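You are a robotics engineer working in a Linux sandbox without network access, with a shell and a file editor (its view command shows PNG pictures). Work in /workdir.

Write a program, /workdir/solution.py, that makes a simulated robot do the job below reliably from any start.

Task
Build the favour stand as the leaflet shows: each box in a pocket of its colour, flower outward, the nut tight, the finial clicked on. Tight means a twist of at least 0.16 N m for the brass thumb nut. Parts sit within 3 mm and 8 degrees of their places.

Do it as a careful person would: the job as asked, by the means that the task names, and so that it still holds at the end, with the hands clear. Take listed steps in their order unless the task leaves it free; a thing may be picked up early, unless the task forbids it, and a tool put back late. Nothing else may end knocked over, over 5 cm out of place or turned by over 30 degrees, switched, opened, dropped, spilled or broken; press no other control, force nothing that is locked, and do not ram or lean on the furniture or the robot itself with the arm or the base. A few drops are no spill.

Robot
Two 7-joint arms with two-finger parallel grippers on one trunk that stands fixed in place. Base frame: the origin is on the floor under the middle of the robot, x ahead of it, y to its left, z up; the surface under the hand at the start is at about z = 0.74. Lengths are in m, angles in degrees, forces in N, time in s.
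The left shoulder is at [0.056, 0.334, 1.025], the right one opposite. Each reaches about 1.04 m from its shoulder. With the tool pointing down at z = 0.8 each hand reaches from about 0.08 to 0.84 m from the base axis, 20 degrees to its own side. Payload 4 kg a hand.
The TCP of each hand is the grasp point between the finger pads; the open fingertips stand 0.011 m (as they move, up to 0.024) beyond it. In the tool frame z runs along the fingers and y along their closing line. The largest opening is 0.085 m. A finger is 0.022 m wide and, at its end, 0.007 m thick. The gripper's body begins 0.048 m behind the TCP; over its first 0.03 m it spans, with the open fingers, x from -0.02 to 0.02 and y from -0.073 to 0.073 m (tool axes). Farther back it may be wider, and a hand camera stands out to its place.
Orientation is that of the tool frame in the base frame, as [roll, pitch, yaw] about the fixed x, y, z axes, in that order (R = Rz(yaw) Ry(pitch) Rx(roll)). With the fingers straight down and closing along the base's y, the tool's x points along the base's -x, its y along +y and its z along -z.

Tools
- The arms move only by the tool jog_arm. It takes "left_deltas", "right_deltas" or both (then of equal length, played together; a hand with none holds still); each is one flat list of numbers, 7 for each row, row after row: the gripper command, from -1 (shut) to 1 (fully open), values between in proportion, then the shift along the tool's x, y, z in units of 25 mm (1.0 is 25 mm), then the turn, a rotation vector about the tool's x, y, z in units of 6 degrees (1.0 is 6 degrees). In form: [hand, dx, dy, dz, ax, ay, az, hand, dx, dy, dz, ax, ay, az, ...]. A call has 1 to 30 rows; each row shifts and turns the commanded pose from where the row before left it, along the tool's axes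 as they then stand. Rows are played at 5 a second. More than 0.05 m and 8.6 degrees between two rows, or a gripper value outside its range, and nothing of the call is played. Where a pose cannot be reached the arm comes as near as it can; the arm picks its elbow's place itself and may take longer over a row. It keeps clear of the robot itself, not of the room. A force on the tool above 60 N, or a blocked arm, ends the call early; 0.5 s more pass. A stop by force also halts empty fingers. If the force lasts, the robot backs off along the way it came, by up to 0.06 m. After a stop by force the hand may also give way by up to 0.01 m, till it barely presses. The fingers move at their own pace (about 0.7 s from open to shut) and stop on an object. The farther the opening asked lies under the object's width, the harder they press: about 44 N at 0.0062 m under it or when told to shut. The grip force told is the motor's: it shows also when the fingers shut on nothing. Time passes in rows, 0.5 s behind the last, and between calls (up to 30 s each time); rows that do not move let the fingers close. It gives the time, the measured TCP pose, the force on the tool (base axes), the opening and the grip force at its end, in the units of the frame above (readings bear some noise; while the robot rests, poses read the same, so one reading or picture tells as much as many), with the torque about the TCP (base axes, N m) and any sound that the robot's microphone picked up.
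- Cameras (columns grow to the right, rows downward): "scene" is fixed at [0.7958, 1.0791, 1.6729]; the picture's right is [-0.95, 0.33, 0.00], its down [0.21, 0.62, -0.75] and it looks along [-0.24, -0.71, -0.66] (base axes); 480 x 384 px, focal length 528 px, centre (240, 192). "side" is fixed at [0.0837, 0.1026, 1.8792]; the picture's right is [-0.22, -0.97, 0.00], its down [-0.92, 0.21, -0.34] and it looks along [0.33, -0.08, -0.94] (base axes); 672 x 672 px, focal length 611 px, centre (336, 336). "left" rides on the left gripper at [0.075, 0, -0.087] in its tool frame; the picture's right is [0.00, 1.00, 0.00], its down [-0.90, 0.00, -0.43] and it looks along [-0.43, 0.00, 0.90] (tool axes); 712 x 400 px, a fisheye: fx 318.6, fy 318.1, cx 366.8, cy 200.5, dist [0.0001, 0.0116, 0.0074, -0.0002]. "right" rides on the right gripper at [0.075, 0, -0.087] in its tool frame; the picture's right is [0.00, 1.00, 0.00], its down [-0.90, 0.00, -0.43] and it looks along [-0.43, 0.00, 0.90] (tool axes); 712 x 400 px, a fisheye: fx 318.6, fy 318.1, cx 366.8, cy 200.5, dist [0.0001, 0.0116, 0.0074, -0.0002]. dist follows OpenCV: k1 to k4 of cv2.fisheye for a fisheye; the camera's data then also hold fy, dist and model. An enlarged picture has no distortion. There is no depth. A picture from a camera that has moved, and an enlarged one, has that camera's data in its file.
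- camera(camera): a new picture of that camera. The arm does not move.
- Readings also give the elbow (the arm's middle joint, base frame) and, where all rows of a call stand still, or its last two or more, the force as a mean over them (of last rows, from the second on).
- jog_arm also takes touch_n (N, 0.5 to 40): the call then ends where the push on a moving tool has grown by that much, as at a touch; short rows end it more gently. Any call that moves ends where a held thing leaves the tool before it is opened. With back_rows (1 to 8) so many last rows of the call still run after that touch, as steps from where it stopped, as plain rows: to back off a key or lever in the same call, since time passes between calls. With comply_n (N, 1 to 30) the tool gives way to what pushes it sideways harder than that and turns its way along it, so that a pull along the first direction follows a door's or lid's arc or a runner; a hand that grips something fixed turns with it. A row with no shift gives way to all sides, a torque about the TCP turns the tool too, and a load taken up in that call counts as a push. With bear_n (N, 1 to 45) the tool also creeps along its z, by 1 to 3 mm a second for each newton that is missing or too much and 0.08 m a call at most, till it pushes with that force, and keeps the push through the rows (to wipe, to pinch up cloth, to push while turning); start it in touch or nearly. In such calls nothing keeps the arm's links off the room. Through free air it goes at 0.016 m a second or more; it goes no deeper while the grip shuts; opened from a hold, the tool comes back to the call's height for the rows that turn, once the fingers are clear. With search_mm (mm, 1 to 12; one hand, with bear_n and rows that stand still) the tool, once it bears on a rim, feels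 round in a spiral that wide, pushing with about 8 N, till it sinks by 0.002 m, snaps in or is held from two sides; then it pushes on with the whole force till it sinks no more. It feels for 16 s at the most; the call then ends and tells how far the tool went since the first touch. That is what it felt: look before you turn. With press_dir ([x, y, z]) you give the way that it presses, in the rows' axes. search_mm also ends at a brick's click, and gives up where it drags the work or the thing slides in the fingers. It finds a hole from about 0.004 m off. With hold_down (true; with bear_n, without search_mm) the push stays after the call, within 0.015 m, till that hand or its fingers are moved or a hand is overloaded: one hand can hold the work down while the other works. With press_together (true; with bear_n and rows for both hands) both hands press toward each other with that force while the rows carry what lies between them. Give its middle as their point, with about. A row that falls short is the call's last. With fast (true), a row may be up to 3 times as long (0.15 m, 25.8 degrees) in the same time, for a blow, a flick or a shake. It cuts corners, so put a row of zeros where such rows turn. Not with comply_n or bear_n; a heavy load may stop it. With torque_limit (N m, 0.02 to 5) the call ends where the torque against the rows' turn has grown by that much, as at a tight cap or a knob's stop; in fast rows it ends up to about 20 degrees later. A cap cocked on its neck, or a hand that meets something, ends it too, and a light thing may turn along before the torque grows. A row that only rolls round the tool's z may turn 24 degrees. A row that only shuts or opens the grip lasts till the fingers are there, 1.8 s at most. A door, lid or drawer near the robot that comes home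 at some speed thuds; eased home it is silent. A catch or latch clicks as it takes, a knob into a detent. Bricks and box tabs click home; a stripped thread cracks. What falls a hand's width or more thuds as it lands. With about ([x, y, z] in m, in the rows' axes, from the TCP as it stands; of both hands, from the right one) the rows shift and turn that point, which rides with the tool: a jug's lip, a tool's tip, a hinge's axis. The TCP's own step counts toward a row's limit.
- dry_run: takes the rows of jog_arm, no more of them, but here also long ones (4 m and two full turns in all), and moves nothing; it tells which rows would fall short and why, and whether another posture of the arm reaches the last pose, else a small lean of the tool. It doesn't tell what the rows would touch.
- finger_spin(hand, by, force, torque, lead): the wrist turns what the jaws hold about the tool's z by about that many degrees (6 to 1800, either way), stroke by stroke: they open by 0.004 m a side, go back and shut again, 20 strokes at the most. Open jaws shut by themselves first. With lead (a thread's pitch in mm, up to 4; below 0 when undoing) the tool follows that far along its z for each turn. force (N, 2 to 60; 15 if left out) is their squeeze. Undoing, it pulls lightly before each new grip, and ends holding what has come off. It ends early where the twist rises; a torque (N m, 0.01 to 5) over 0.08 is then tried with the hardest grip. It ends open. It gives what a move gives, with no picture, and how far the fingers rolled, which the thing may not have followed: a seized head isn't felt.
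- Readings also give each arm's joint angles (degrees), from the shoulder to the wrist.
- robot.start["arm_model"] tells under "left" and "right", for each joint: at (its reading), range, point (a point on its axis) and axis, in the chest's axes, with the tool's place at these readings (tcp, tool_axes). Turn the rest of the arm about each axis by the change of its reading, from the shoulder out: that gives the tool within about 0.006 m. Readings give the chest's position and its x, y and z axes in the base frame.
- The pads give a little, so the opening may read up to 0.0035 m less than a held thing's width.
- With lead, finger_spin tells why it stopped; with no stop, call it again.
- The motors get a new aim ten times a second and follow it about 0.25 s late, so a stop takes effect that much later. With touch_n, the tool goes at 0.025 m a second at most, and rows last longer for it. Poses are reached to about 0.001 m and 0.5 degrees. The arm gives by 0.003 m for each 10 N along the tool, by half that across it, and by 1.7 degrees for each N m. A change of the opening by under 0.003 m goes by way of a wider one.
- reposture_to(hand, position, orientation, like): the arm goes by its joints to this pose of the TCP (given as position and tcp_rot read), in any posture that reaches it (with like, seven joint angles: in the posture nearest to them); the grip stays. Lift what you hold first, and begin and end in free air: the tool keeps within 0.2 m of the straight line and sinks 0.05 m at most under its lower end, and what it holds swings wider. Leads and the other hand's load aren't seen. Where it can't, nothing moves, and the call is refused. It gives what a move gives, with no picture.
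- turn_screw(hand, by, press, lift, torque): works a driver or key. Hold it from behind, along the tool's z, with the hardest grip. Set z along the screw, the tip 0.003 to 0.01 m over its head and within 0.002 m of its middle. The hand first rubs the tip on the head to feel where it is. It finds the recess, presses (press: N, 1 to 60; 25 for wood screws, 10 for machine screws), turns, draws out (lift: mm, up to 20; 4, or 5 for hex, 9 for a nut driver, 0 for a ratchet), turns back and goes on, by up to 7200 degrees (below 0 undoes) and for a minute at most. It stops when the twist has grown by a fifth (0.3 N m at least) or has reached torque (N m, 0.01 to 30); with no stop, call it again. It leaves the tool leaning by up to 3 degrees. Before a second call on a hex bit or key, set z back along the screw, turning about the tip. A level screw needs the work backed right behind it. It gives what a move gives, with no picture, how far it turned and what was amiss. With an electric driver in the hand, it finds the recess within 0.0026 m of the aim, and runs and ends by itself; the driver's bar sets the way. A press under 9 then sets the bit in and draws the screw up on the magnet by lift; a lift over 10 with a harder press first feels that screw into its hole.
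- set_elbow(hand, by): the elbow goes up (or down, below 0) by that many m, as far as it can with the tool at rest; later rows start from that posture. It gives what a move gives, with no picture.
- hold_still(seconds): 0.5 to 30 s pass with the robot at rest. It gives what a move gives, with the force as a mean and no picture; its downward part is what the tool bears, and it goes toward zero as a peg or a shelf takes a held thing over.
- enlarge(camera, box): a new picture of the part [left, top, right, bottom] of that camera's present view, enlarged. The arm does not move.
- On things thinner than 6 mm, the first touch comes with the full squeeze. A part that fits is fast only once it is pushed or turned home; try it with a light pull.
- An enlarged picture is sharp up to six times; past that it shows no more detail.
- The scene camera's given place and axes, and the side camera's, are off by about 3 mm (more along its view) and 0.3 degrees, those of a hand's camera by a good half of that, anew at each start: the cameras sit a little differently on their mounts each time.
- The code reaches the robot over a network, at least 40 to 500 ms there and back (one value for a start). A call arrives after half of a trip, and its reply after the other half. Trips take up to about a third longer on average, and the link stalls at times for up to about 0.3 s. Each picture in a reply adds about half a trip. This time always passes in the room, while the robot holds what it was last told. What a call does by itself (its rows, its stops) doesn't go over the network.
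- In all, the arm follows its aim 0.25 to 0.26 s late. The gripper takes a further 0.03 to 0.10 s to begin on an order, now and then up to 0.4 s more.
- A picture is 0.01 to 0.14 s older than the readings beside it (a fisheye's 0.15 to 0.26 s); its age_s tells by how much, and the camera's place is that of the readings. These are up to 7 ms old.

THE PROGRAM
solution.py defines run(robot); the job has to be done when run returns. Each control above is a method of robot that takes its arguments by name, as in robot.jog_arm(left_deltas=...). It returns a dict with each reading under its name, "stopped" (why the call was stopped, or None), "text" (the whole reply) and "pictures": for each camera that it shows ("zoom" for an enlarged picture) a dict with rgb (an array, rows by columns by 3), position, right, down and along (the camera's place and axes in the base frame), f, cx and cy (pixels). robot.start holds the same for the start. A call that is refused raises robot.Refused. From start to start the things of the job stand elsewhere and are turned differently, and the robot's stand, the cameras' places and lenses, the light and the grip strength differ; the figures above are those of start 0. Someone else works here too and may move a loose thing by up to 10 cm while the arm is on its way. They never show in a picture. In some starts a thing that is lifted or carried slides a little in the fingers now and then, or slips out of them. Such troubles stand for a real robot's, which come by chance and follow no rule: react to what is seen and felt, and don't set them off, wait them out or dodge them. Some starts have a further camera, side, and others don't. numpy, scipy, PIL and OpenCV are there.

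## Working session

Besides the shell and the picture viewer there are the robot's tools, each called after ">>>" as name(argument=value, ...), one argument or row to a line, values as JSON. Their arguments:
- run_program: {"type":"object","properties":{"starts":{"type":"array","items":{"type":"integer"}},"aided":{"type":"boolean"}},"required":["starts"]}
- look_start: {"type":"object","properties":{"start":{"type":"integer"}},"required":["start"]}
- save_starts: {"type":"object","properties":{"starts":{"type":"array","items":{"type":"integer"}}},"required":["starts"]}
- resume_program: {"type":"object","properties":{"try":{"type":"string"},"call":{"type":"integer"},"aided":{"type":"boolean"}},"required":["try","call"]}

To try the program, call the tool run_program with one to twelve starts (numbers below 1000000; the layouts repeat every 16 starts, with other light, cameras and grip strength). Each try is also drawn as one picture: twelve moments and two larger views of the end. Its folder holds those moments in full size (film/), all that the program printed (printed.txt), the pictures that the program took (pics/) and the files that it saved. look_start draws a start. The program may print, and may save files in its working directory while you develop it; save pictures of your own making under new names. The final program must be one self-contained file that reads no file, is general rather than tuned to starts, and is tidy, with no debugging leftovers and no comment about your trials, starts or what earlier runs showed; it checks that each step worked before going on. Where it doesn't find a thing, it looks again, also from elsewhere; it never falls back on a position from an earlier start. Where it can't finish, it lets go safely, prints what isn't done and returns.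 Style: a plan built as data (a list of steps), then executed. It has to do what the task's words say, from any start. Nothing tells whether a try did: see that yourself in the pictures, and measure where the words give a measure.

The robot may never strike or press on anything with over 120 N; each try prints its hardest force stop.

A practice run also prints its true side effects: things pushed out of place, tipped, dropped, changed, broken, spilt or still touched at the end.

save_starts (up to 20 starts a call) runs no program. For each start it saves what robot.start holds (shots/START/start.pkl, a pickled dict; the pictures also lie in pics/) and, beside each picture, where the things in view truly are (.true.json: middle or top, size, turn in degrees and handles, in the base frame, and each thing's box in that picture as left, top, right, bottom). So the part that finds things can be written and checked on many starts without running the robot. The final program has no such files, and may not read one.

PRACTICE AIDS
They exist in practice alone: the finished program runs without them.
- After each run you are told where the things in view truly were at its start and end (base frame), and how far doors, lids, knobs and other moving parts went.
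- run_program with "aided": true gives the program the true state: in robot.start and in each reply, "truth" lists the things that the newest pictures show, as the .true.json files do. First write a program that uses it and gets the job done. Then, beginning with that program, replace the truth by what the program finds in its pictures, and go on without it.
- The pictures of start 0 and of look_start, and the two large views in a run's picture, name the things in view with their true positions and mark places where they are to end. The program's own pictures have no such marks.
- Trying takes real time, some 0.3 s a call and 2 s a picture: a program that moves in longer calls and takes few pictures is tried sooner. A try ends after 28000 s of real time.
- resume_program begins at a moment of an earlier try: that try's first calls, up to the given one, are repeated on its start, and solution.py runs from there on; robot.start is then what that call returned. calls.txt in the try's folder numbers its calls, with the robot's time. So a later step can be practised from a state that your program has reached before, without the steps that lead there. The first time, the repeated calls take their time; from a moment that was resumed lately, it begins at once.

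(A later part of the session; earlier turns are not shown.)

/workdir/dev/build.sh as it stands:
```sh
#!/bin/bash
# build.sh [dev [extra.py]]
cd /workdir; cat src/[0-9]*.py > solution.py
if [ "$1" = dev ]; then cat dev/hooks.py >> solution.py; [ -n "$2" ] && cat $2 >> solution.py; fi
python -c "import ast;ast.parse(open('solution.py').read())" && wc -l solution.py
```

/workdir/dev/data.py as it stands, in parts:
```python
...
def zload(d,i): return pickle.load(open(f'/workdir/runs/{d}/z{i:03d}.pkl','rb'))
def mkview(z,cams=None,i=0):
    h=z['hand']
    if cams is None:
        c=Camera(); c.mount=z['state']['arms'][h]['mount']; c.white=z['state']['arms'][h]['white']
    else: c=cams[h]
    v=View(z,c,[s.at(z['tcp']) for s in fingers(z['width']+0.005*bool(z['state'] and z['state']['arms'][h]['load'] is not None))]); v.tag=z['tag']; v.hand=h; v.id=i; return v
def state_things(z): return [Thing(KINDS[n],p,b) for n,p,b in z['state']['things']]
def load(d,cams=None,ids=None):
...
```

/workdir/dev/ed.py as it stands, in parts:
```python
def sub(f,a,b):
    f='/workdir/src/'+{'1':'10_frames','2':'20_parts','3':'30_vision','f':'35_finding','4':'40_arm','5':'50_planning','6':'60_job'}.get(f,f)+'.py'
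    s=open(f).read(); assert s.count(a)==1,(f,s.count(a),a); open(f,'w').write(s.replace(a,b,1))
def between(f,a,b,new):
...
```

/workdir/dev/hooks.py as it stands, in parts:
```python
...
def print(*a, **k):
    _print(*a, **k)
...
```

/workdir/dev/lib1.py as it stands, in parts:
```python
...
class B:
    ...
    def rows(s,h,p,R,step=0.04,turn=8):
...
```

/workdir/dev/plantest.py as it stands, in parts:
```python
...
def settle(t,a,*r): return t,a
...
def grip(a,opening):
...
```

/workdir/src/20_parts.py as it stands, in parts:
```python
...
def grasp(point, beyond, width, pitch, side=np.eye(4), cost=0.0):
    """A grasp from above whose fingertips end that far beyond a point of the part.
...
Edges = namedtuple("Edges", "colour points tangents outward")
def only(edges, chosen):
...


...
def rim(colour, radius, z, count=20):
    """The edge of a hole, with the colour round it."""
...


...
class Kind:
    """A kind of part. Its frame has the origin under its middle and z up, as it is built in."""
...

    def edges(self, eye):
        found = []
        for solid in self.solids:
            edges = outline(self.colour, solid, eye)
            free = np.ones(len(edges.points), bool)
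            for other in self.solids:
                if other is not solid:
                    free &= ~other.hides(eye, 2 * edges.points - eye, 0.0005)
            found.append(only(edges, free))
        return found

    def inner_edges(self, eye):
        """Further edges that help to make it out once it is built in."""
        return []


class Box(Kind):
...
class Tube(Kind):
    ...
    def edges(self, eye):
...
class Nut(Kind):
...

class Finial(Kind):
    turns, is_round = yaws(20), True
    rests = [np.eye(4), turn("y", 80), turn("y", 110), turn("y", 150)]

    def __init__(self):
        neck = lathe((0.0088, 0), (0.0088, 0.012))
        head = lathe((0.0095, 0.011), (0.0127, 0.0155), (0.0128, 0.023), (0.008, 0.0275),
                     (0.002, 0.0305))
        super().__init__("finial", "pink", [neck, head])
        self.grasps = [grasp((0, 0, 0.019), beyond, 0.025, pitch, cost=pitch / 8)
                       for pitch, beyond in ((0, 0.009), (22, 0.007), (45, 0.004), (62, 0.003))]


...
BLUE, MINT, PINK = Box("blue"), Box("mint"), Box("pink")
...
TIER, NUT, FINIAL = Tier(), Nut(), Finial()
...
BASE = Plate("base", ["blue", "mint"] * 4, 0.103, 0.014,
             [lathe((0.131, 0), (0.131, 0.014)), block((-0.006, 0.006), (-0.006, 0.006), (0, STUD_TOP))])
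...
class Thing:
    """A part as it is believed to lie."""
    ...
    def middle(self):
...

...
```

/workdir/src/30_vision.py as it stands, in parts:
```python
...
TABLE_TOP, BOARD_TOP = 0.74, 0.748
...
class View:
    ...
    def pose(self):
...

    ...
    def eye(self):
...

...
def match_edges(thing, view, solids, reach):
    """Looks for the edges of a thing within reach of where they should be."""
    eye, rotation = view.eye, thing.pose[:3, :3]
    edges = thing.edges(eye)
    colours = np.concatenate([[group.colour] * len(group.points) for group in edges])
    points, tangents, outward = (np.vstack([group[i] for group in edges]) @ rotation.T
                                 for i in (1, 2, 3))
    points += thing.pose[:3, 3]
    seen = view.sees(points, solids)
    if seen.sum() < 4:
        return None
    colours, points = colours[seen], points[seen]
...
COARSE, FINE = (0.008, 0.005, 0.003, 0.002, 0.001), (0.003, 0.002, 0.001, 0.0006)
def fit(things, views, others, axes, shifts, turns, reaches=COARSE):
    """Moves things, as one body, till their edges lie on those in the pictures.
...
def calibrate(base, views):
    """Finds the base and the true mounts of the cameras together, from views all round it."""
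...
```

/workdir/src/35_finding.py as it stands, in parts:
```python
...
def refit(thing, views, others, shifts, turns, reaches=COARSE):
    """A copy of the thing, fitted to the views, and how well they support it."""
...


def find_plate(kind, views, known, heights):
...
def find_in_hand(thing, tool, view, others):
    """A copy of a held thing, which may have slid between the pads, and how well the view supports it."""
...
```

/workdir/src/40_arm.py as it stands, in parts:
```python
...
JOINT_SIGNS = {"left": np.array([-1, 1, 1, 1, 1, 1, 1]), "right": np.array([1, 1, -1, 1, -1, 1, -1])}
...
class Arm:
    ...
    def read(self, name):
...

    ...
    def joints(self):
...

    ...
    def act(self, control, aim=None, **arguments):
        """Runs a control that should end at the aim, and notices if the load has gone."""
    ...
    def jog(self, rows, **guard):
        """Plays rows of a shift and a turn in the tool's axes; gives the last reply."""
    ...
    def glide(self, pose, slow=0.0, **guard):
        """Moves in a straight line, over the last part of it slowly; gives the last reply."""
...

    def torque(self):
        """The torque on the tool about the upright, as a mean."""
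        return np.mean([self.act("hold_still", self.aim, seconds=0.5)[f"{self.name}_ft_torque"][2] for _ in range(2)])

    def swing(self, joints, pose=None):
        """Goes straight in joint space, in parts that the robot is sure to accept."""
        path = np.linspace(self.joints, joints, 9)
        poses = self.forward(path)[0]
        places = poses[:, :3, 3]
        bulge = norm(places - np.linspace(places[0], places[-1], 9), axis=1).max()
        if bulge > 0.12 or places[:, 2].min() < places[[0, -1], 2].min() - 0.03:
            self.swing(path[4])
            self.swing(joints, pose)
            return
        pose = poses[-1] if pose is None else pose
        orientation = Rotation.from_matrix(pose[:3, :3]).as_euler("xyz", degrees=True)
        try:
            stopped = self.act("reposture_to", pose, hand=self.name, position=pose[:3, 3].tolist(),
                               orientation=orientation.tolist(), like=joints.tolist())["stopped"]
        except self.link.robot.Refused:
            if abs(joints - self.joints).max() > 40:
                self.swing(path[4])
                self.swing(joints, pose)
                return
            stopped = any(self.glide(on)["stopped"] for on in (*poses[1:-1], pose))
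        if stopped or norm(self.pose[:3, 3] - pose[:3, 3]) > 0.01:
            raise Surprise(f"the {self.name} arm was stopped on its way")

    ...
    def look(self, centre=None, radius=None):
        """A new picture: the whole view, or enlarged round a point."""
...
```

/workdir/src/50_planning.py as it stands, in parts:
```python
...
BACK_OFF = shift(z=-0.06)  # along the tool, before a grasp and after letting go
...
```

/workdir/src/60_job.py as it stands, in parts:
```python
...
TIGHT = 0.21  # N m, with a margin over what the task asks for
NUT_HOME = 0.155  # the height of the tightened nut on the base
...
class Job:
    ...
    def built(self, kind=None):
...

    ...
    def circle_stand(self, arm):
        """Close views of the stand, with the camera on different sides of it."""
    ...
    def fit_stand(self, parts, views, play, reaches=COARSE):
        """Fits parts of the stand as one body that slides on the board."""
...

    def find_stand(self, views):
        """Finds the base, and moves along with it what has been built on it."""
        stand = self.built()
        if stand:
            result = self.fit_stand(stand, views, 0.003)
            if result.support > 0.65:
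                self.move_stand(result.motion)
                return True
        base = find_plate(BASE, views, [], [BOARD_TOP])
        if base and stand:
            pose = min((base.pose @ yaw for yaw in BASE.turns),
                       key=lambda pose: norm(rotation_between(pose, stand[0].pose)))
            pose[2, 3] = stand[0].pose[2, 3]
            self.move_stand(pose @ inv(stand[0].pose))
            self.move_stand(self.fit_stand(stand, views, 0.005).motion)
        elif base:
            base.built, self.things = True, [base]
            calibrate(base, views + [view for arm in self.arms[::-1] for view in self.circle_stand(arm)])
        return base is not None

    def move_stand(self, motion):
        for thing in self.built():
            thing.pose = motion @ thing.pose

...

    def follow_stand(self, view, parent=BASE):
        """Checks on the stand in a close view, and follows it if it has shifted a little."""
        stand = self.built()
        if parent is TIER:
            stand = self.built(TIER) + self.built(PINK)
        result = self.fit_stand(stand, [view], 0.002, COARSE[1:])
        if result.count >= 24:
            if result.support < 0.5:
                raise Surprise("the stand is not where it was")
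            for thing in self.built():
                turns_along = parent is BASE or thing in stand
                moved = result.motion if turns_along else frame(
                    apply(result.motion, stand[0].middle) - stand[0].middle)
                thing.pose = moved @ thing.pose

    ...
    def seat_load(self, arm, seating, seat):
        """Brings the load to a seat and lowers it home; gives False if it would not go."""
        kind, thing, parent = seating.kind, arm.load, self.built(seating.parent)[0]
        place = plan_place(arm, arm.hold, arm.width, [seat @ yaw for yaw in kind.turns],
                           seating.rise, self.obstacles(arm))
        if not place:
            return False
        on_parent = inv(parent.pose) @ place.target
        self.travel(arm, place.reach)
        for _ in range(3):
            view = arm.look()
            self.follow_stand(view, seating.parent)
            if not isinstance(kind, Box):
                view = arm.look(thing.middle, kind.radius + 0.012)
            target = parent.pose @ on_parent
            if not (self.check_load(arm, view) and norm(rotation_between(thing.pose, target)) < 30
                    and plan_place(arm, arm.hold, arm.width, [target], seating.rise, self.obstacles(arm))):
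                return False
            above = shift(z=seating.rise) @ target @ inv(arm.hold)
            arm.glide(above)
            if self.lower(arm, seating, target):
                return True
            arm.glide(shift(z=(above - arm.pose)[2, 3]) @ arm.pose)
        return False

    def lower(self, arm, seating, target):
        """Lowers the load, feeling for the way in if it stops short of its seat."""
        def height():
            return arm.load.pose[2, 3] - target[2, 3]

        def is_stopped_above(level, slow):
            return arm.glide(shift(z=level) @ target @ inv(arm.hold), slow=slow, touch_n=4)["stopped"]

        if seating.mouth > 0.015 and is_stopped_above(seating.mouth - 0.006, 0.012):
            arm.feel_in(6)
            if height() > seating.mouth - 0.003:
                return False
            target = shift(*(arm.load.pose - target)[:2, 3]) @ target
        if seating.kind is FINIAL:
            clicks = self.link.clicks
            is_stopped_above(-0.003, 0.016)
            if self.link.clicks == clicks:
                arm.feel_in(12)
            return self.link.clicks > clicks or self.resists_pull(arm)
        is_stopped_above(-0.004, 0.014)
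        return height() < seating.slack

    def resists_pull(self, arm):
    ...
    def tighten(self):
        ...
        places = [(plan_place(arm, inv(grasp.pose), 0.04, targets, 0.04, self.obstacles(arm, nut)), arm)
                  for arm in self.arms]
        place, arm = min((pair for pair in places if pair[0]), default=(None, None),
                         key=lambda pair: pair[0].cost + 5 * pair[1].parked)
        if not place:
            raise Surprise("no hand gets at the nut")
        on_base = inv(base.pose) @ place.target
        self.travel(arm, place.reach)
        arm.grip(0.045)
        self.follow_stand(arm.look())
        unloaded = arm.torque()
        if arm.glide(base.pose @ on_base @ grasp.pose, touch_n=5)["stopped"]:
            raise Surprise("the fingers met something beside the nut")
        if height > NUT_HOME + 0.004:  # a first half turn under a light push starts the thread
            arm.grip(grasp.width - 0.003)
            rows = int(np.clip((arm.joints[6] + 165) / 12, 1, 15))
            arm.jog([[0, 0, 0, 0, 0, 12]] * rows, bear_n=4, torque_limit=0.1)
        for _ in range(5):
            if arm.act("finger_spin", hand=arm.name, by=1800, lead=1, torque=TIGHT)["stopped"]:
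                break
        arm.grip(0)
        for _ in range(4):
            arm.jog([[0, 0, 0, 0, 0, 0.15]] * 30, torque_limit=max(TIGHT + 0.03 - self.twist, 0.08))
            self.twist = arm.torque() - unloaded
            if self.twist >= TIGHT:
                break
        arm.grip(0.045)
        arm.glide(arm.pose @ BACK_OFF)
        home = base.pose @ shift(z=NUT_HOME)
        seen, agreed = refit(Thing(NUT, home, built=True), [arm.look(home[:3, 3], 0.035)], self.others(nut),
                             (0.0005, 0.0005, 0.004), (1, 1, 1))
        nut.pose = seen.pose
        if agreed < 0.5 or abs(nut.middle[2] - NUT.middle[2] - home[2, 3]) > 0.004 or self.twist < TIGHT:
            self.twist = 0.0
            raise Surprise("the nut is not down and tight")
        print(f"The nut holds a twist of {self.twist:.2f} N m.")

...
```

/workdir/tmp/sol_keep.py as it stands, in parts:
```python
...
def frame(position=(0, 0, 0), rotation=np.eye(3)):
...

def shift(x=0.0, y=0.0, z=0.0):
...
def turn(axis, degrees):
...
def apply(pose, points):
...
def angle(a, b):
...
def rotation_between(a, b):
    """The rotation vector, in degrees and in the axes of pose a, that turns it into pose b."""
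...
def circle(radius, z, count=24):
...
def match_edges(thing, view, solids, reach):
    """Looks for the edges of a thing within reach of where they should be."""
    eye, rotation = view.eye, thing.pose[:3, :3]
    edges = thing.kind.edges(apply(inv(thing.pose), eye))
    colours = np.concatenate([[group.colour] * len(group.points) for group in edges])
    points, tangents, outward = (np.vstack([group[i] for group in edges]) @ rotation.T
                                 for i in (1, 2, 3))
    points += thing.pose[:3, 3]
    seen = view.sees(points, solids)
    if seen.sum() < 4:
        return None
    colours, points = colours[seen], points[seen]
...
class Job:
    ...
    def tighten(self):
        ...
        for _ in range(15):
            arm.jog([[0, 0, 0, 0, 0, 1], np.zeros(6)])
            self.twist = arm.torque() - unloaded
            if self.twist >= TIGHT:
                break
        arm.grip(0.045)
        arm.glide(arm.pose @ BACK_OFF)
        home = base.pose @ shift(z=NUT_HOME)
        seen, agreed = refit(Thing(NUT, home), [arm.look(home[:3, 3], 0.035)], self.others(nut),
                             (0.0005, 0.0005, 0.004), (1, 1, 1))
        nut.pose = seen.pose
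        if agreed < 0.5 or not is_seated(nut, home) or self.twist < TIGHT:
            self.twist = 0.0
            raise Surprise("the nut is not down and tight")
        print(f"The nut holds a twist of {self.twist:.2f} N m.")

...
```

View /workdir/tmp/m.png

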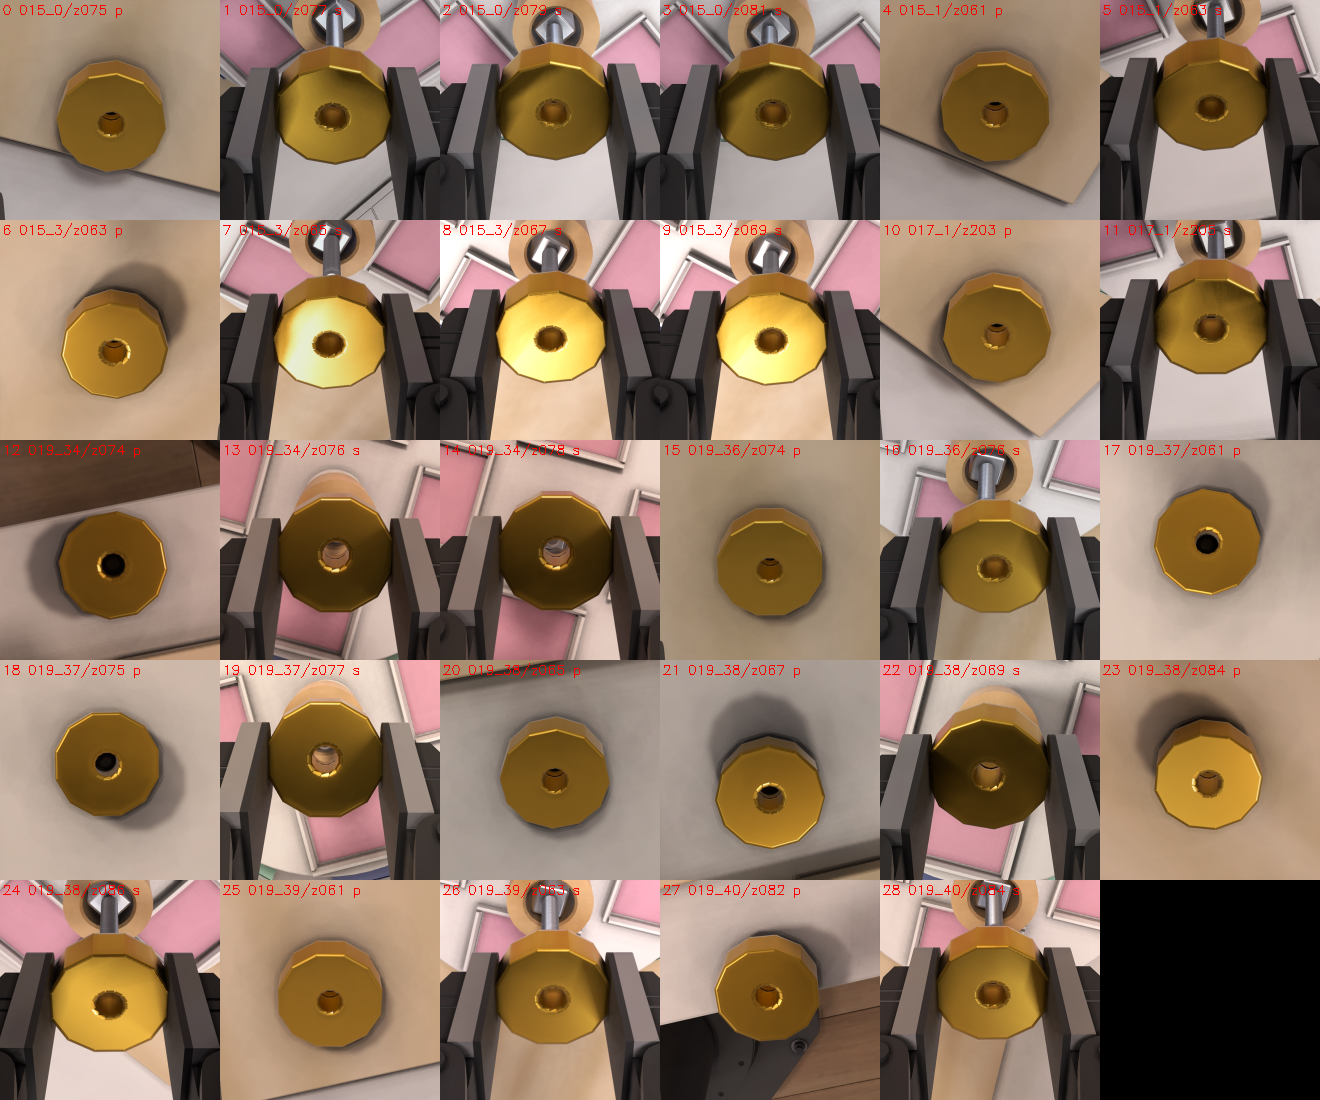

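```bash
cd /workdir && cat > tmp/nutv.py <<'EOF'
from data import *
S=pickle.load(open('tmp/nutset.pkl','rb'))
base_edges=Kind.edges
def face(self,eye,R,z0,n=2):
    out=apply(turn("z",15),circle(1,0,12)); tan=np.cross([0,0,1],out); top=eye[2]>0.005
    pts=[R*out+s*tan+[0,0,0.01-z0 if top else z0] for s in ((0,) if n==1 else (-0.002,0.002))]
    return Edges('brass',np.vstack(pts),np.vstack([tan]*n),np.vstack([out]*n))
def A(self,eye): return base_edges(self,eye)
def mkB(R,z0,n):
    def f(self,eye):
        e=face(self,eye,R,z0,n); return base_edges(self,eye)+[only(e,e.outward@eye>0.025)]
    return f
def mkC(R,z0): return lambda self,eye:[face(self,eye,R,z0)]
V={'A':A,'B145':mkB(.0145,0,1),'B148':mkB(.0148,.0006,2),'C148':mkC(.0148,.0005),'C147':mkC(.0147,.0003)}
rng=np.random.default_rng(1); P=rng.uniform(-1,1,(5,5))
if __name__=='__main__':
  for name,f in V.items():
    Nut.edges=f; rows=[]
    for k,(fn,z) in enumerate(S):
        T=state_things(z); nut=[t for t in T if t.kind is NUT][0]; oth=[t for t in T if t is not nut]; v=mkview(z)
        if 'pick' in z['tag']:
            g,s=refit(nut,[v],oth,(.004,.004,.001),(3,3,8)); g2,s2=settle(g,s,[v],oth); t=angle(g2.pose[:3,2],[0,0,1]); t=min(t,180-t)
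            # free fit from the flat pose
            h,s3=refit(g2,[v],oth,(.004,)*3,(12,12,8),FINE); t3=angle(h.pose[:3,2],[0,0,1]); t3=min(t3,180-t3)
            rows.append(f"p{k}:{t:.0f}/{s2:.2f}|{t3:.0f}/{(h.middle-g2.middle)[2]*1e3:.1f}")
        else:
            g,s=find_in_hand(nut,z['tcp'],mkview(z),oth); pads=z['tcp']@shift(z=.012); m=inv(pads)@g.pose@inv(nut.pose)@pads; e=[]
            for x,zz,p,_,_ in P*[.006,.006,15,0,0]:
                g2,_=find_in_hand(Thing(NUT,pads@shift(x,0,zz)@turn('y',p)@inv(pads)@nut.pose),z['tcp'],mkview(z),oth); e.append(angle(g2.pose[:3,2],g.pose[:3,2]))
            rows.append(f"h{k}:{rotation_between(np.eye(4),m)[1]:.0f}/{s:.2f}/{max(e):.0f}")
    print(name,' '.join(r for r in rows if r[0]=='p')); print(name,' '.join(r for r in rows if r[0]=='h'))
EOF
dev/py tmp/nutv.py
```

```text
A p0:0/0.92|1/1.1 p4:0/0.91|0/1.8 p6:0/0.99|1/1.8 p10:0/0.91|2/1.5 p12:0/1.00|2/0.2 p15:0/0.89|1/-0.4 p17:0/1.00|0/0.4 p18:0/1.00|2/0.3 p20:16/1.00|15/-2.1 p21:18/1.00|22/-2.5 p23:0/0.92|1/0.3 p25:0/0.93|0/1.2 p27:0/0.94|1/0.9
A h1:-0/0.94/1 h2:7/0.95/1 h3:7/0.95/1 h5:5/0.98/1 h7:-3/0.93/2 h8:4/0.92/2 h9:5/0.93/2 h11:-3/0.94/1 h13:-7/1.00/4 h14:0/1.00/13 h16:-1/0.94/1 h19:-4/1.00/2 h22:27/0.90/81 h24:-1/0.90/0 h26:-0/0.92/2 h28:-3/0.93/1
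B145 p0:0/0.95|4/0.8 p4:0/0.90|4/1.5 p6:0/0.93|4/1.6 p10:4/0.93|4/0.4 p12:0/1.00|2/0.2 p15:0/0.90|4/-0.7 p17:0/1.00|0/0.4 p18:0/1.00|2/0.3 p20:0/0.89|4/0.1 p21:17/1.00|20/-3.3 p23:0/0.91|4/-0.1 p25:0/0.93|3/0.9 p27:0/0.90|4/0.4
B145 h1:-1/0.92/2 h2:7/0.92/28 h3:7/0.93/1 h5:5/0.93/1 h7:-5/0.90/3 h8:2/0.88/1 h9:2/0.88/22 h11:-3/0.92/4 h13:-7/1.00/4 h14:0/0.99/13 h16:-2/0.92/3 h19:-5/1.00/1 h22:13/0.87/0 h24:-2/0.88/2 h26:-1/0.89/23 h28:-4/0.88/17
B148 p0:0/0.96|1/0.9 p4:0/0.94|1/1.6 p6:0/0.93|1/1.9 p10:0/0.92|1/1.3 p12:0/1.00|2/0.2 p15:0/0.90|1/-0.5 p17:0/1.00|0/0.4 p18:0/1.00|2/0.3 p20:0/0.91|1/0.3 p21:16/1.00|0/3.5 p23:0/0.89|1/0.3 p25:0/0.90|1/1.0 p27:0/0.95|1/0.7
B148 h1:-27/0.85/27 h2:-19/0.87/29 h3:-18/0.85/25 h5:6/0.89/1 h7:-31/0.84/29 h8:-23/0.88/30 h9:8/0.86/40 h11:2/0.91/2 h13:-7/1.00/4 h14:0/0.99/13 h16:-27/0.89/27 h19:-4/1.00/2 h22:15/0.90/2 h24:-1/0.85/0 h26:-0/0.86/1 h28:-22/0.84/22
C148 p0:0/0.99|1/0.7 p4:0/1.00|1/1.4 p6:0/0.94|1/1.3 p10:0/0.98|1/1.0 p12:0/1.00|3/-0.0 p15:0/0.97|1/-0.7 p17:0/1.00|2/0.1 p18:0/1.00|1/0.0 p20:0/1.00|1/-0.1 p21:0/1.00|1/-0.6 p23:0/0.93|1/-0.1 p25:0/0.96|1/1.0 p27:0/1.00|1/0.3
C148 h1:-20/0.89/22 h2:-13/0.88/1 h3:-12/0.91/2 h5:-10/0.91/4 h7:-17/0.88/18 h8:-9/0.92/18 h9:-10/0.93/18 h11:-2/0.86/13 h13:-3/1.00/1 h14:2/0.99/14 h16:0/0.91/13 h19:-4/1.00/1 h22:-39/0.99/53 h24:-1/0.91/11 h26:-0/0.88/13 h28:-23/0.86/23
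C147 p0:0/0.98|1/1.5 p4:0/0.98|1/2.2 p6:2/0.98|1/0.7 p10:0/0.99|1/1.8 p12:0/1.00|3/1.0 p15:0/0.97|1/0.1 p17:0/1.00|1/1.0 p18:0/1.00|1/1.0 p20:0/1.00|1/0.6 p21:0/1.00|1/0.3 p23:0/0.92|1/0.7 p25:0/0.96|1/1.8 p27:0/1.00|1/1.0
C147 h1:-21/0.90/22 h2:-13/0.88/1 h3:-13/0.88/22 h5:-11/0.91/4 h7:-18/0.89/19 h8:-10/0.91/18 h9:-11/0.93/18 h11:-2/0.85/17 h13:-3/1.00/1 h14:2/0.99/14 h16:0/0.91/13 h19:-4/1.00/1 h22:13/0.99/52 h24:-13/0.87/14 h26:0/0.89/20 h28:-25/0.82/25
```

```bash
cd /workdir && cat > tmp/nutv2.py <<'EOF'
src=open('tmp/nutv.py').read()
exec(src.split("V={")[0])
def bore(eye,R,dz,n): return rim('brass',R,0.01-dz if eye[2]>0.005 else dz,n)
def mk(sw,R,dz,n):
    def f(self,eye):
        steep=np.degrees(np.arctan2(norm(eye[:2])-0.015,abs(eye[2]-0.005)))<sw
        return ([face(self,eye,.0148,.0005)] if steep else base_edges(self,eye))+([bore(eye,R,dz,n)] if n else [])
    return f
V=eval(sys.argv[1])
exec('rng'+src.split("\nrng")[1])
EOF
dev/py tmp/nutv2.py "{'sw24':mk(24,0,0,0),'A+b':mk(-90,.0031,.0008,12),'sw24+b':mk(24,.0031,.0008,12),'sw24+b39':mk(24,.0039,0,12),'sw22+b':mk(22,.0033,.0006,20)}"
```

```text
sw24 p0:0/0.99|1/0.7 p4:0/1.00|1/1.4 p6:0/0.94|1/1.3 p10:0/0.98|1/1.0 p12:0/1.00|3/-0.0 p15:0/0.97|1/-0.7 p17:0/1.00|2/0.1 p18:0/1.00|1/0.0 p20:0/1.00|1/-0.1 p21:0/1.00|1/-0.6 p23:0/0.93|1/-0.1 p25:0/0.96|1/1.0 p27:0/1.00|1/0.3
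sw24 h1:-0/0.94/20 h2:-13/0.88/20 h3:-12/0.91/19 h5:5/0.98/19 h7:-1/0.96/22 h8:-9/0.92/17 h9:-10/0.93/17 h11:-3/0.93/12 h13:-3/1.00/1 h14:2/0.99/14 h16:-1/0.94/11 h19:-4/1.00/1 h22:-39/0.99/53 h24:-1/0.90/11 h26:-0/0.92/13 h28:-1/0.94/25
A+b p0:0/0.86|3/0.9 p4:0/0.83|3/1.5 p6:0/0.92|3/1.7 p10:0/0.83|5/1.3 p12:0/1.00|5/0.3 p15:0/0.83|3/-0.7 p17:0/1.00|2/0.6 p18:0/1.00|2/0.6 p20:0/0.87|4/0.3 p21:0/0.93|17/-3.8 p23:0/0.86|4/0.0 p25:0/0.89|4/0.8 p27:0/0.89|2/0.8
A+b h1:-1/0.83/1 h2:7/0.83/1 h3:6/0.85/1 h5:5/0.87/1 h7:-3/0.81/0 h8:6/0.83/1 h9:6/0.82/0 h11:-3/0.82/0 h13:-5/1.00/2 h14:1/1.00/1 h16:-1/0.84/1 h19:-5/1.00/1 h22:13/0.82/12 h24:-2/0.79/0 h26:-1/0.82/2 h28:-2/0.83/0
sw24+b p0:0/0.91|1/0.7 p4:0/0.91|1/1.4 p6:0/0.88|2/1.4 p10:0/0.91|2/0.9 p12:0/1.00|7/0.2 p15:0/0.88|1/-0.8 p17:0/1.00|2/0.3 p18:0/1.00|1/0.2 p20:0/0.94|1/-0.1 p21:0/0.96|1/-0.4 p23:0/0.88|1/-0.1 p25:0/0.89|1/1.0 p27:0/0.92|1/0.3
sw24+b h1:-0/0.83/1 h2:7/0.83/1 h3:6/0.84/0 h5:5/0.87/1 h7:-2/0.83/1 h8:6/0.81/1 h9:6/0.81/1 h11:-3/0.82/0 h13:-3/1.00/2 h14:1/1.00/14 h16:-1/0.84/0 h19:-3/1.00/2 h22:13/0.91/52 h24:-2/0.79/0 h26:-1/0.83/0 h28:-2/0.83/0
sw24+b39 p0:0/0.91|1/0.7 p4:0/0.90|1/1.4 p6:0/0.90|1/1.4 p10:0/0.89|1/1.0 p12:0/1.00|5/0.1 p15:0/0.91|1/-0.6 p17:0/1.00|3/0.2 p18:0/1.00|1/0.1 p20:0/0.91|1/-0.1 p21:0/0.92|1/-0.4 p23:0/0.89|1/-0.0 p25:0/0.94|0/-0.6 p27:0/0.93|1/0.3
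sw24+b39 h1:-0/0.86/1 h2:8/0.85/1 h3:8/0.86/0 h5:5/0.93/0 h7:-1/0.92/1 h8:7/0.92/1 h9:7/0.91/0 h11:-0/0.91/0 h13:-0/0.96/1 h14:5/0.95/1 h16:-1/0.88/0 h19:-1/0.96/1 h22:14/0.93/1 h24:-0/0.89/0 h26:0/0.86/0 h28:0/0.89/0
sw22+b p0:0/0.90|1/0.8 p4:0/0.88|1/1.5 p6:0/0.90|2/1.4 p10:0/0.91|2/1.0 p12:0/1.00|6/-0.3 p15:0/0.90|1/-0.7 p17:0/1.00|2/0.2 p18:0/1.00|2/0.2 p20:0/0.92|1/0.1 p21:0/0.95|2/-0.6 p23:0/0.89|2/-0.3 p25:0/0.92|1/1.0 p27:0/0.90|2/0.8
sw22+b h1:-1/0.84/0 h2:7/0.87/0 h3:6/0.85/0 h5:5/0.85/0 h7:-1/0.84/0 h8:6/0.85/0 h9:6/0.86/1 h11:-2/0.84/0 h13:-4/1.00/0 h14:2/1.00/1 h16:-2/0.85/0 h19:-5/1.00/0 h22:13/0.89/0 h24:-2/0.85/0 h26:-1/0.84/0 h28:-1/0.85/0
```

```bash
cd /workdir && cat > tmp/ed1.py <<'EOF'
from ed import *
sub('2','''
    def inner_edges(self, eye):
        """Further edges that help to make it out once it is built in."""
        return []
''','')
between('2','''    def inner_edges(self, eye):
        """Its sides mirror''','''class Finial''','''    def edges(self, eye):
        """Seen steeply its sides mirror what is round them, and only the end face stands out."""
        end, edge = (self.height, self.height - 0.0005) if eye[2] > self.middle[2] else (0, 0.0005)
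        bore = rim("brass", 0.0039, end, 12)
        if norm(eye[:2]) - 0.015 > 0.445 * abs(eye[2] - self.middle[2]):
            return super().edges(eye) + [bore]
        outward = apply(turn("z", 15), circle(1, 0, 12)).repeat(2, axis=0)
        along = np.cross([0, 0, 1], outward)
        points = 0.0148 * outward + along * np.tile([[-0.002], [0.002]], (12, 1)) + [0, 0, edge]
        return [Edges("brass", points, along, outward), bore]


''')
sub('2','''    def edges(self, eye):
        """Its edges as seen from the eye, in its own frame."""
        eye = apply(inv(self.pose), eye)
        return self.kind.edges(eye) + (self.kind.inner_edges(eye) if self.built else [])

''','')
sub('3','edges = thing.edges(eye)','edges = thing.kind.edges(apply(inv(thing.pose), eye))')
sub('6','refit(Thing(NUT, home, built=True), [arm','refit(Thing(NUT, home), [arm')
EOF
cat dev/ed.py; dev/py tmp/ed1.py; grep -n -A22 "^class Nut" src/20_parts.py; cat tmp/e1.py
```

```text
def sub(f,a,b):
    f='/workdir/src/'+{'1':'10_frames','2':'20_parts','3':'30_vision','f':'35_finding','4':'40_arm','5':'50_planning','6':'60_job'}.get(f,f)+'.py'
    s=open(f).read(); assert s.count(a)==1,(f,s.count(a),a); open(f,'w').write(s.replace(a,b,1))
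def between(f,a,b,new):
    f='/workdir/src/'+{'1':'10_frames','2':'20_parts','3':'30_vision','f':'35_finding','4':'40_arm','5':'50_planning','6':'60_job'}.get(f,f)+'.py'
    s=open(f).read(); assert s.count(a)==1,(f,s.count(a),a); i=s.index(a); j=s.index(b,i+1) if b else len(s); open(f,'w').write(s[:i]+new+s[j:])
172:class Nut(Kind):
173-    turns, is_round = yaws(30), True
174-    flips = [np.eye(4), shift(z=0.01) @ turn("y", 180)]
175-    rests = [np.eye(4), turn("y", 90) @ turn("z", 15)]
176-
177-    def __init__(self):
178-        super().__init__("nut", "brass", [lathe((0.0148, 0), (0.0153, 0.0006), (0.0153, 0.0094),
179-                                                (0.0148, 0.01), count=12)])
180-        self.grasps = [grasp((0, 0, tip), 0, 0.0296, pitch, turn("z", 15), pitch / 4)
181-                       for tip, pitch in ((0.0025, 0), (0.0065, 22))]
182-
183-    def edges(self, eye):
184-        """Seen steeply its sides mirror what is round them, and only the end face stands out."""
185-        end, edge = (self.height, self.height - 0.0005) if eye[2] > self.middle[2] else (0, 0.0005)
186-        bore = rim("brass", 0.0039, end, 12)
187-        if norm(eye[:2]) - 0.015 > 0.445 * abs(eye[2] - self.middle[2]):
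188-            return super().edges(eye) + [bore]
189-        outward = apply(turn("z", 15), circle(1, 0, 12)).repeat(2, axis=0)
190-        along = np.cross([0, 0, 1], outward)
191-        points = 0.0148 * outward + along * np.tile([[-0.002], [0.002]], (12, 1)) + [0, 0, edge]
192-        return [Edges("brass", points, along, outward), bore]
193-
194-
from data import *
for n in map(int,sys.argv[1:]):
    V,board,base,T=quick(n); t0=time.time()
    area = block((-0.21, 0.5), (-0.69, 0.69), (0, 2)).at(frame(board))
    th=find_parts(V,[base],area); L=find_leaflet(V,board)
    sup=[refit(t,V,[o for o in th if o is not t],[1e-4]*3,[.1]*3,(0.001,))[1] for t in th]
    print(n,len(th),f'{time.time()-t0:.0f}s minsup {min(sup):.2f} {th[np.argmin(sup)].kind.name}','leaf',(L[:2,3]-board[:2]).round(3),round(np.degrees(np.arctan2(L[1,0],L[0,0]))),' ; '.join(compare([base]+th,T)),flush=True)
```

```bash
cd /workdir && cat > tmp/f1.py <<'EOF'
from data import *
d='019_start38'
z=zload(d,90); T=state_things(z); V=[mkview(zload(d,i)) for i in range(90,102)]
G=[t for t in T if t.kind is TIER]; O=[t for t in T if t not in G]
for R in (COARSE,COARSE[1:]):
    r=fit(G,V,O,G[0].pose,(.002,.002,1e-5),(.001,.001,2),R); print(r.support,r.count,rotation_between(np.eye(4),r.motion))
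v=mkview(zload(d,102)); r=fit(G,[v],O,G[0].pose,(.002,.002,1e-5),(.001,.001,2),COARSE[1:]); print(r.support,r.count,rotation_between(np.eye(4),r.motion))
# on-rod nut checks
for f in sorted(glob.glob('runs/01[79]_*/z*.pkl')):
    z=pickle.load(open(f,'rb'))
    if z.get('model')=='fisheye' or not z['state'] or not (z['tag'].endswith('tighten') or z['tag'].endswith('confirm')): continue
    T=state_things(z); nut=[t for t in T if t.kind is NUT]
    if not nut: continue
    nut=nut[0]; B=[t for t in T if t.kind is BASE][0]; v=mkview(z)
    if norm((nut.middle-B.middle)[:2])>0.02 or any(t.built and t.kind is PINK for t in T): continue
    if 'tighten' in z['tag']:
        if int(f[-7:-4])>125: continue
        s,a=refit(Thing(NUT,B.pose@shift(z=NUT_HOME)),[v],[t for t in T if t is not nut],(.0005,.0005,.004),(1,1,8))
    else:
        s,a=refit(Thing(NUT,shift(*(B.pose@shift(z=.161)-nut.pose)[:3,3])@nut.pose),[v],[t for t in T if t is not nut],(.0007,.0007,.001),(1,1,4),COARSE[1:])
    print(f[5:-4],z['tag'][-7:],(apply(inv(B.pose),s.middle)*1e3-[0,0,5]).round(1),round(a,2))
EOF
dev/py tmp/f1.py
```

```text
0.9924834112380829 493 [-0.0388  0.0015 -5.5519]
0.9924883292697263 493 [-0.0388  0.0015 -5.5509]
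0.9824561403508772 57 [-0.0385  0.0015 -5.5167]
017_start1/z206 confirm [  2.7   0.2 161.9] 1.0
019_start34/z079 confirm [  0.9   0.7 161. ] 1.0
019_start34/z081 tighten [ -0.4  -0.9 156.4] 1.0
019_start34/z095 tighten [  0.3   1.1 156.8] 1.0
019_start34/z109 tighten [  0.3   1.1 156.8] 1.0
019_start34/z123 tighten [  0.3   1.  156.7] 1.0
019_start36/z077 confirm [  0.2  -2.2 162.2] 1.0
019_start36/z079 tighten [ -1.4  -1.1 157.4] 1.0
019_start36/z093 tighten [ -1.   -1.  157.1] 1.0
019_start36/z107 tighten [ -1.1  -0.9 157.1] 1.0
019_start36/z121 tighten [ -1.   -0.9 157. ] 1.0
019_start37/z078 confirm [ -0.   -0.4 160.9] 1.0
019_start37/z080 tighten [  1.    0.4 162.7] 0.87
019_start37/z094 tighten [  1.9  -1.2 160.9] 1.0
019_start37/z108 tighten [  0.   0. 155.] 0.0
019_start37/z122 tighten [  1.3   0.3 154.6] 1.0
019_start38/z087 confirm [  1.1   1.3 162. ] 1.0
019_start38/z089 tighten [  0.   0. 155.] 0.0
019_start39/z064 confirm [  0.7  -1.6 161.8] 1.0
019_start39/z066 tighten [ -1.    0.1 156.5] 1.0
019_start39/z080 tighten [ -1.   -0.6 156.6] 1.0
019_start39/z094 tighten [ -1.   -0.7 156.7] 1.0
019_start39/z108 tighten [ -1.2  -0.5 156.5] 1.0
019_start39/z122 tighten [ -1.3  -0.3 156.9] 1.0
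019_start40/z085 confirm [ -0.6  -0.9 161.9] 1.0
019_start40/z087 tighten [  0.6   0.7 156.3] 1.0
019_start40/z101 tighten [  0.6   0.7 156.5] 1.0
019_start40/z115 tighten [ -0.    0.8 156.5] 1.0
```

```bash
cd /workdir && cat > tmp/ed1.py <<'EOF'
from ed import *
between('6','''    def find_stand(self, views):''','''    def move_stand''','''    def find_stand(self, views):
        """Finds the base, and moves along with it what has been built on it."""
        stand = self.built()
        result = stand and self.fit_stand(stand, views, 0.003)
        if result and result.support > 0.65:
            self.move_stand(result.motion)
        elif not (base := find_plate(BASE, views, [], [BOARD_TOP])):
            return False
        elif stand:
            pose = min((base.pose @ yaw for yaw in BASE.turns),
                       key=lambda pose: norm(rotation_between(pose, stand[0].pose)))
            pose[2, 3] = stand[0].pose[2, 3]
            self.move_stand(pose @ inv(stand[0].pose))
            self.move_stand(self.fit_stand(stand, views, 0.005).motion)
        else:
            base.built, self.things = True, [base]
            calibrate(base, views + [view for arm in self.arms[::-1] for view in self.circle_stand(arm)])
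        if self.built(TIER):
            self.follow_stand(views, TIER)
        return True

''')
sub('6','''    def follow_stand(self, view, parent=BASE):
        """Checks on the stand in a close view, and follows it if it has shifted a little."""''','''    def follow_stand(self, views, parent=BASE):
        """Checks on the stand and follows it if it has shifted a little; the tier has play on the rod."""''')
sub('6','self.fit_stand(stand, [view], 0.002, COARSE[1:])','self.fit_stand(stand, views, 0.002, COARSE[1:])')
sub('6','self.follow_stand(view, seating.parent)','self.follow_stand([view], seating.parent)')
sub('6','self.follow_stand(arm.look())','self.follow_stand([arm.look()], TIER)')
between('6','''        if height > NUT_HOME + 0.004:''','''        arm.grip(0.045)
        arm.glide(arm.pose @ BACK_OFF)
        home''','''        for _ in range(7):
            if arm.act("finger_spin", hand=arm.name, by=1800, lead=1, torque=TIGHT)["stopped"]:
                self.twist = arm.try_twist(unloaded + TIGHT) - unloaded
                if self.twist >= TIGHT or arm.width < grasp.width - 0.004:
                    break
''')
sub('6','''        is_stopped_above(-0.004, 0.014)
        return height() < seating.slack
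''','''        while True:  # a part that rubs on the rod goes on from where the hand has given way
            before = height()
            is_stopped_above(-0.004, 0.014)
            if height() < seating.slack or before - height() < 0.002:
                return height() < seating.slack
            target = shift(*(arm.load.pose - target)[:2, 3]) @ target
''')
between('4','''    def torque(self):''','''    def swing''','''    def torque(self):
        """The torque on the tool about the upright, as a mean."""
        return np.mean([self.act("hold_still", self.aim, seconds=0.5)[f"{self.name}_ft_torque"][2]
                        for _ in range(3)])

    def try_twist(self, wanted):
        """Grips the nut and turns it in tiny steps till it resists with the wanted torque; gives that."""
        if self.joints[6] * JOINT_SIGNS[self.name][6] > 150:  # the wrist is near its stop
            self.jog([[0, 0, 0, 0, 0, -15]] * 2)
        self.grip(0)
        for _ in range(12):
            self.jog([[0, 0, 0, 0, 0, 0.3]])
            if (torque := self.torque()) >= wanted:
                break
        return torque

''')
EOF
dev/py tmp/ed1.py; cat dev/resume.py; grep -n "pic .* tighten" runs/019_start38/log.txt | head -1;  grep -n "pic .*confirm" runs/019_start38/log.txt | tail -1; python3 --version
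```

```text
#!/usr/bin/env python
# resume.py RUN ZID : builds solution.py that continues from the state saved with that picture; prints the call
import pickle,sys,base64,zlib,subprocess,numpy as np
d,i=sys.argv[1],int(sys.argv[2])
z=pickle.load(open(f'/workdir/runs/{d}/z{i:03d}.pkl','rb'))
n=int(d.split('start')[1].split('_')[0])
try: start=pickle.load(open(f'/workdir/runs/{d}/start.pkl','rb'))
except FileNotFoundError: start=pickle.load(open(f'/workdir/shots/{n}/start.pkl','rb'))
start['pictures']={h:dict(start['pictures'][h],rgb=np.zeros_like(start['pictures'][h]['rgb'])) for h in ('left','right')}
blob=base64.b64encode(zlib.compress(pickle.dumps((start,z['state'],z['call'])))).decode()
open('/workdir/tmp/extra.py','w').write(f'''
import base64 as _b, zlib as _z
_START, _ST, _CALLS[0] = _pk.loads(_z.decompress(_b.b64decode("{blob}")))
_N[0] = 200
_init3 = Job.__init__
def _init4(self, robot):
    class R: start = _START
    _init3(self, R); self.link.robot = robot
    self.link.readings.update(robot.start); self.link.readings.update(robot.hold_still(seconds=0.5))
    K = {{k.name: k for k in KIT}}
    self.things = [Thing(K[n], p, b) for n, p, b in _ST['things']]
    self.board, self.room, self.twist, self.up_to_date = _ST['board'], [Solid(c) for c in _ST['room']], _ST['twist'], True
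    for a in self.arms:
        s = _ST['arms'][a.name]; a.camera.mount, a.camera.white, a.hold, a.opening, a.parked = s['mount'], s['white'], s['hold'], s['opening'], s['parked']
        a.load = None if s['load'] is None else self.things[s['load']]; a.aim = a.pose
        self.parking_room[a.name] = a.solids if a.parked else []
Job.__init__ = _init4
''')
subprocess.run(['/workdir/dev/build.sh','dev','tmp/extra.py']); print('call',z['call'],z['tag'])
471:622    pic 88 tighten
466:619    pic 87 put/confirm
Python 3.13.15
```

```bash
cd /workdir && cat >> dev/hooks.py <<'EOF'
SETBACKS = 7
EOF
dev/resume.py 019_start38 88
```

```text
2017 solution.py
call 319 tighten
```

>>> resume_program(
  try="019_start38",
  call=319,
)

```text
start 38: the program ran to its end; ended at 1022 s after 126 calls; force stops 0; side effects: none; picture: runs/020_start38/film.png
truly, at the start (base frame, m): favour stand base middle [0.615, 0.04, 0.838], turned -90.0 degrees; upper tier middle [0.691, -0.232, 0.761], turned 70.0 degrees; long pillar middle [0.625, -0.447, 0.756], turned -6.0 degrees; short collar middle [0.512, -0.128, 0.768], turned -167.0 degrees; small blue favour box middle [0.83, 0.231, 0.763], turned -172.0 degrees; small mint favour box middle [0.461, 0.269, 0.771], turned -30.0 degrees; small blue favour box middle [0.446, 0.502, 0.767], turned -75.0 degrees; small mint favour box middle [0.54, 0.451, 0.771], turned -93.0 degrees; small blue favour box middle [0.6, 0.46, 0.771], turned 142.0 degrees; small mint favour box middle [0.765, 0.445, 0.769], turned 168.0 degrees; small blue favour box middle [0.676, 0.358, 0.771], turned -162.0 degrees; small mint favour box middle [0.754, 0.328, 0.771], turned 121.0 degrees; small pink favour box middle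 [0.423, 0.381, 0.769], turned -129.0 degrees; small pink favour box middle [0.415, -0.291, 0.768], turned -163.0 degrees; small pink favour box middle [0.535, -0.265, 0.771], turned -7.0 degrees; small pink favour box middle [0.414, -0.224, 0.767], turned -84.0 degrees
truly, at the end (base frame, m): favour stand base middle [0.615, 0.04, 0.838], turned -90.0 degrees; upper tier middle [0.614, 0.04, 0.85], turned 90.0 degrees; long pillar middle [0.615, 0.04, 0.799], turned 96.0 degrees; short collar middle [0.615, 0.04, 0.883], turned 175.0 degrees; small blue favour box middle [0.615, 0.144, 0.785], turned 180.0 degrees; small mint favour box middle [0.542, -0.033, 0.785], turned -45.0 degrees; small blue favour box middle [0.512, 0.039, 0.785], turned -90.0 degrees; small mint favour box middle [0.687, 0.112, 0.785], turned 135.0 degrees; small blue favour box middle [0.718, 0.039, 0.785], turned 89.0 degrees; small mint favour box middle [0.541, 0.113, 0.785], turned -135.0 degrees; small blue favour box middle [0.616, -0.064, 0.785], turned 0.0 degrees; small mint favour box middle [0.689, -0.032, 0.785], turned 45.0 degrees; small pink favour box middle [0.67, 0.04, 0.866], turned 90.0 degrees; small pink favour box middle [0.614, 0.097, 0.866], turned -179.0 degrees; small pink favour box middle [0.559, 0.041, 0.866], turned -89.0 degrees; small pink favour box middle [0.614, -0.016, 0.866], turned -1.0 degrees
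The nut holds a twist of 0.23 N m.
The favour stand is built.
```

```bash
cd /workdir; W=200 dev/lg 020_start38 600 1100 v | sed -E 's/\[-?[0-9]+,-?[0-9]+,-?[0-9]+,-?[0-9]+,-?[0-9]+,-?[0-9]+,(-?[0-9]+)\]/j\1/' | grep -vE " repo | hold " | grep -E "fing|PRINT|LOWER|CONFIRM|hand |fit nut|bear|snap|jog_ l 1 \[0.61" | cut -c1-190
```

```text
625 . 321 jog_ l 1 [0.6139,0.0407,0.9762] j108 F [0.8,0.5,0.1] Tz -0.01 w 0.0454 0.1 
690 . 327 fing l [0.6148,0.04,0.9359] j155 F [0.6,0.3,-0.4] Tz 0.0 w 0.0437 0.0 {'fingers rolled': 780.0,'strokes': 5}
762 . 328 fing l [0.6156,0.0398,0.9337] j154 F [-0.4,-0.5,-0.1] Tz 0.01 w 0.0437 0.0 {'fingers rolled': 900.0,'strokes': 6}
814 . 329 fing l [0.6144,0.0397,0.9324] j81 F [-0.2,0.6,-0.1] Tz 0.02 w 0.0442 0.1 the twist at the wrist rose to the torque asked for {'fingers rolled': 511.0,'strokes': 5}
815 . 330 jog_ l 1 [0.6144,0.0397,0.9325] j81 F [0.0,-0.3,0.9] Tz 0.0 w 0.0292 36.7 
816 . 331 jog_ l 1 [0.6144,0.0397,0.9325] j81 F [-0.4,-0.7,0.2] Tz 0.3 w 0.0292 37.0 
820 . 335 jog_ l 1 [0.6144,0.0396,0.9321] j81 F [0.0,1.0,-0.2] Tz -0.01 w 0.0453 0.1 
821 fit nut 1 [203] d [-0.21,0.79,3.18] [-0.6,0.6,-2.1] sup 1.0 23
821 PRINT The nut holds a twist of 0.23 N m.
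846 hand pink box 205 [-0.7,0.5,0.3] [0.0,-0.2,0.8] sup 0.88
852 LOWER True err [0.45,-0.09,-0.52]
854 CONFIRM pink box[0.5587,0.0409,0.866]t0.1y-90 misfit [1.1,0.8]
877 hand pink box 208 [-0.5,0.7,0.4] [-0.0,-0.8,0.1] sup 0.96
883 LOWER True err [0.6,-0.2,-1.61]
885 CONFIRM pink box[0.6702,0.041,0.8648]t0.7y90 misfit [0.8,0.9]
914 hand pink box 211 [0.4,0.7,1.0] [0.3,-0.5,1.5] sup 0.89
920 LOWER True err [0.2,-0.28,-0.05]
921 . 382 jog_ l 1 [0.6138,0.1024,0.8783] j90 F [0.2,-0.2,0.3] Tz 0.04 w 0.0567 0.1 
922 CONFIRM pink box[0.6128,0.0966,0.8657]t1.2y179 misfit [0.3,1.8]
937 hand pink box 214 [-1.1,1.0,0.5] [-0.4,-1.9,-0.7] sup 1.0
943 LOWER True err [-0.55,0.0,-1.56]
944 . 397 jog_ l 1 [0.615,-0.0119,0.8744] j73 F [0.0,0.7,-0.4] Tz 0.02 w 0.0561 0.0 
945 CONFIRM pink box[0.6133,-0.0167,0.8654]t0.3y1 misfit [1.6,0.5]
966 hand finial 219 [3.9,0.3,-2.8] [0.0,-18.0,-0.4] sup 0.9
978 . 415 jog_ r 4 {'bear_n': 12,'search_mm': 3} [0.6121,0.0254,0.9507] j85 F [1.0,0.9,0.9] Tz -0.02 w 0.0258 34.6 stopped in row 4 (right hand): it sank and bears again,or is held
978 LOWER True err [0.58,-2.25,3.06]
981 CONFIRM finial[0.6146,0.039,0.9364]t1.4y-10 misfit [1.8,1.3]
1022 PRINT The favour stand is built.
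```

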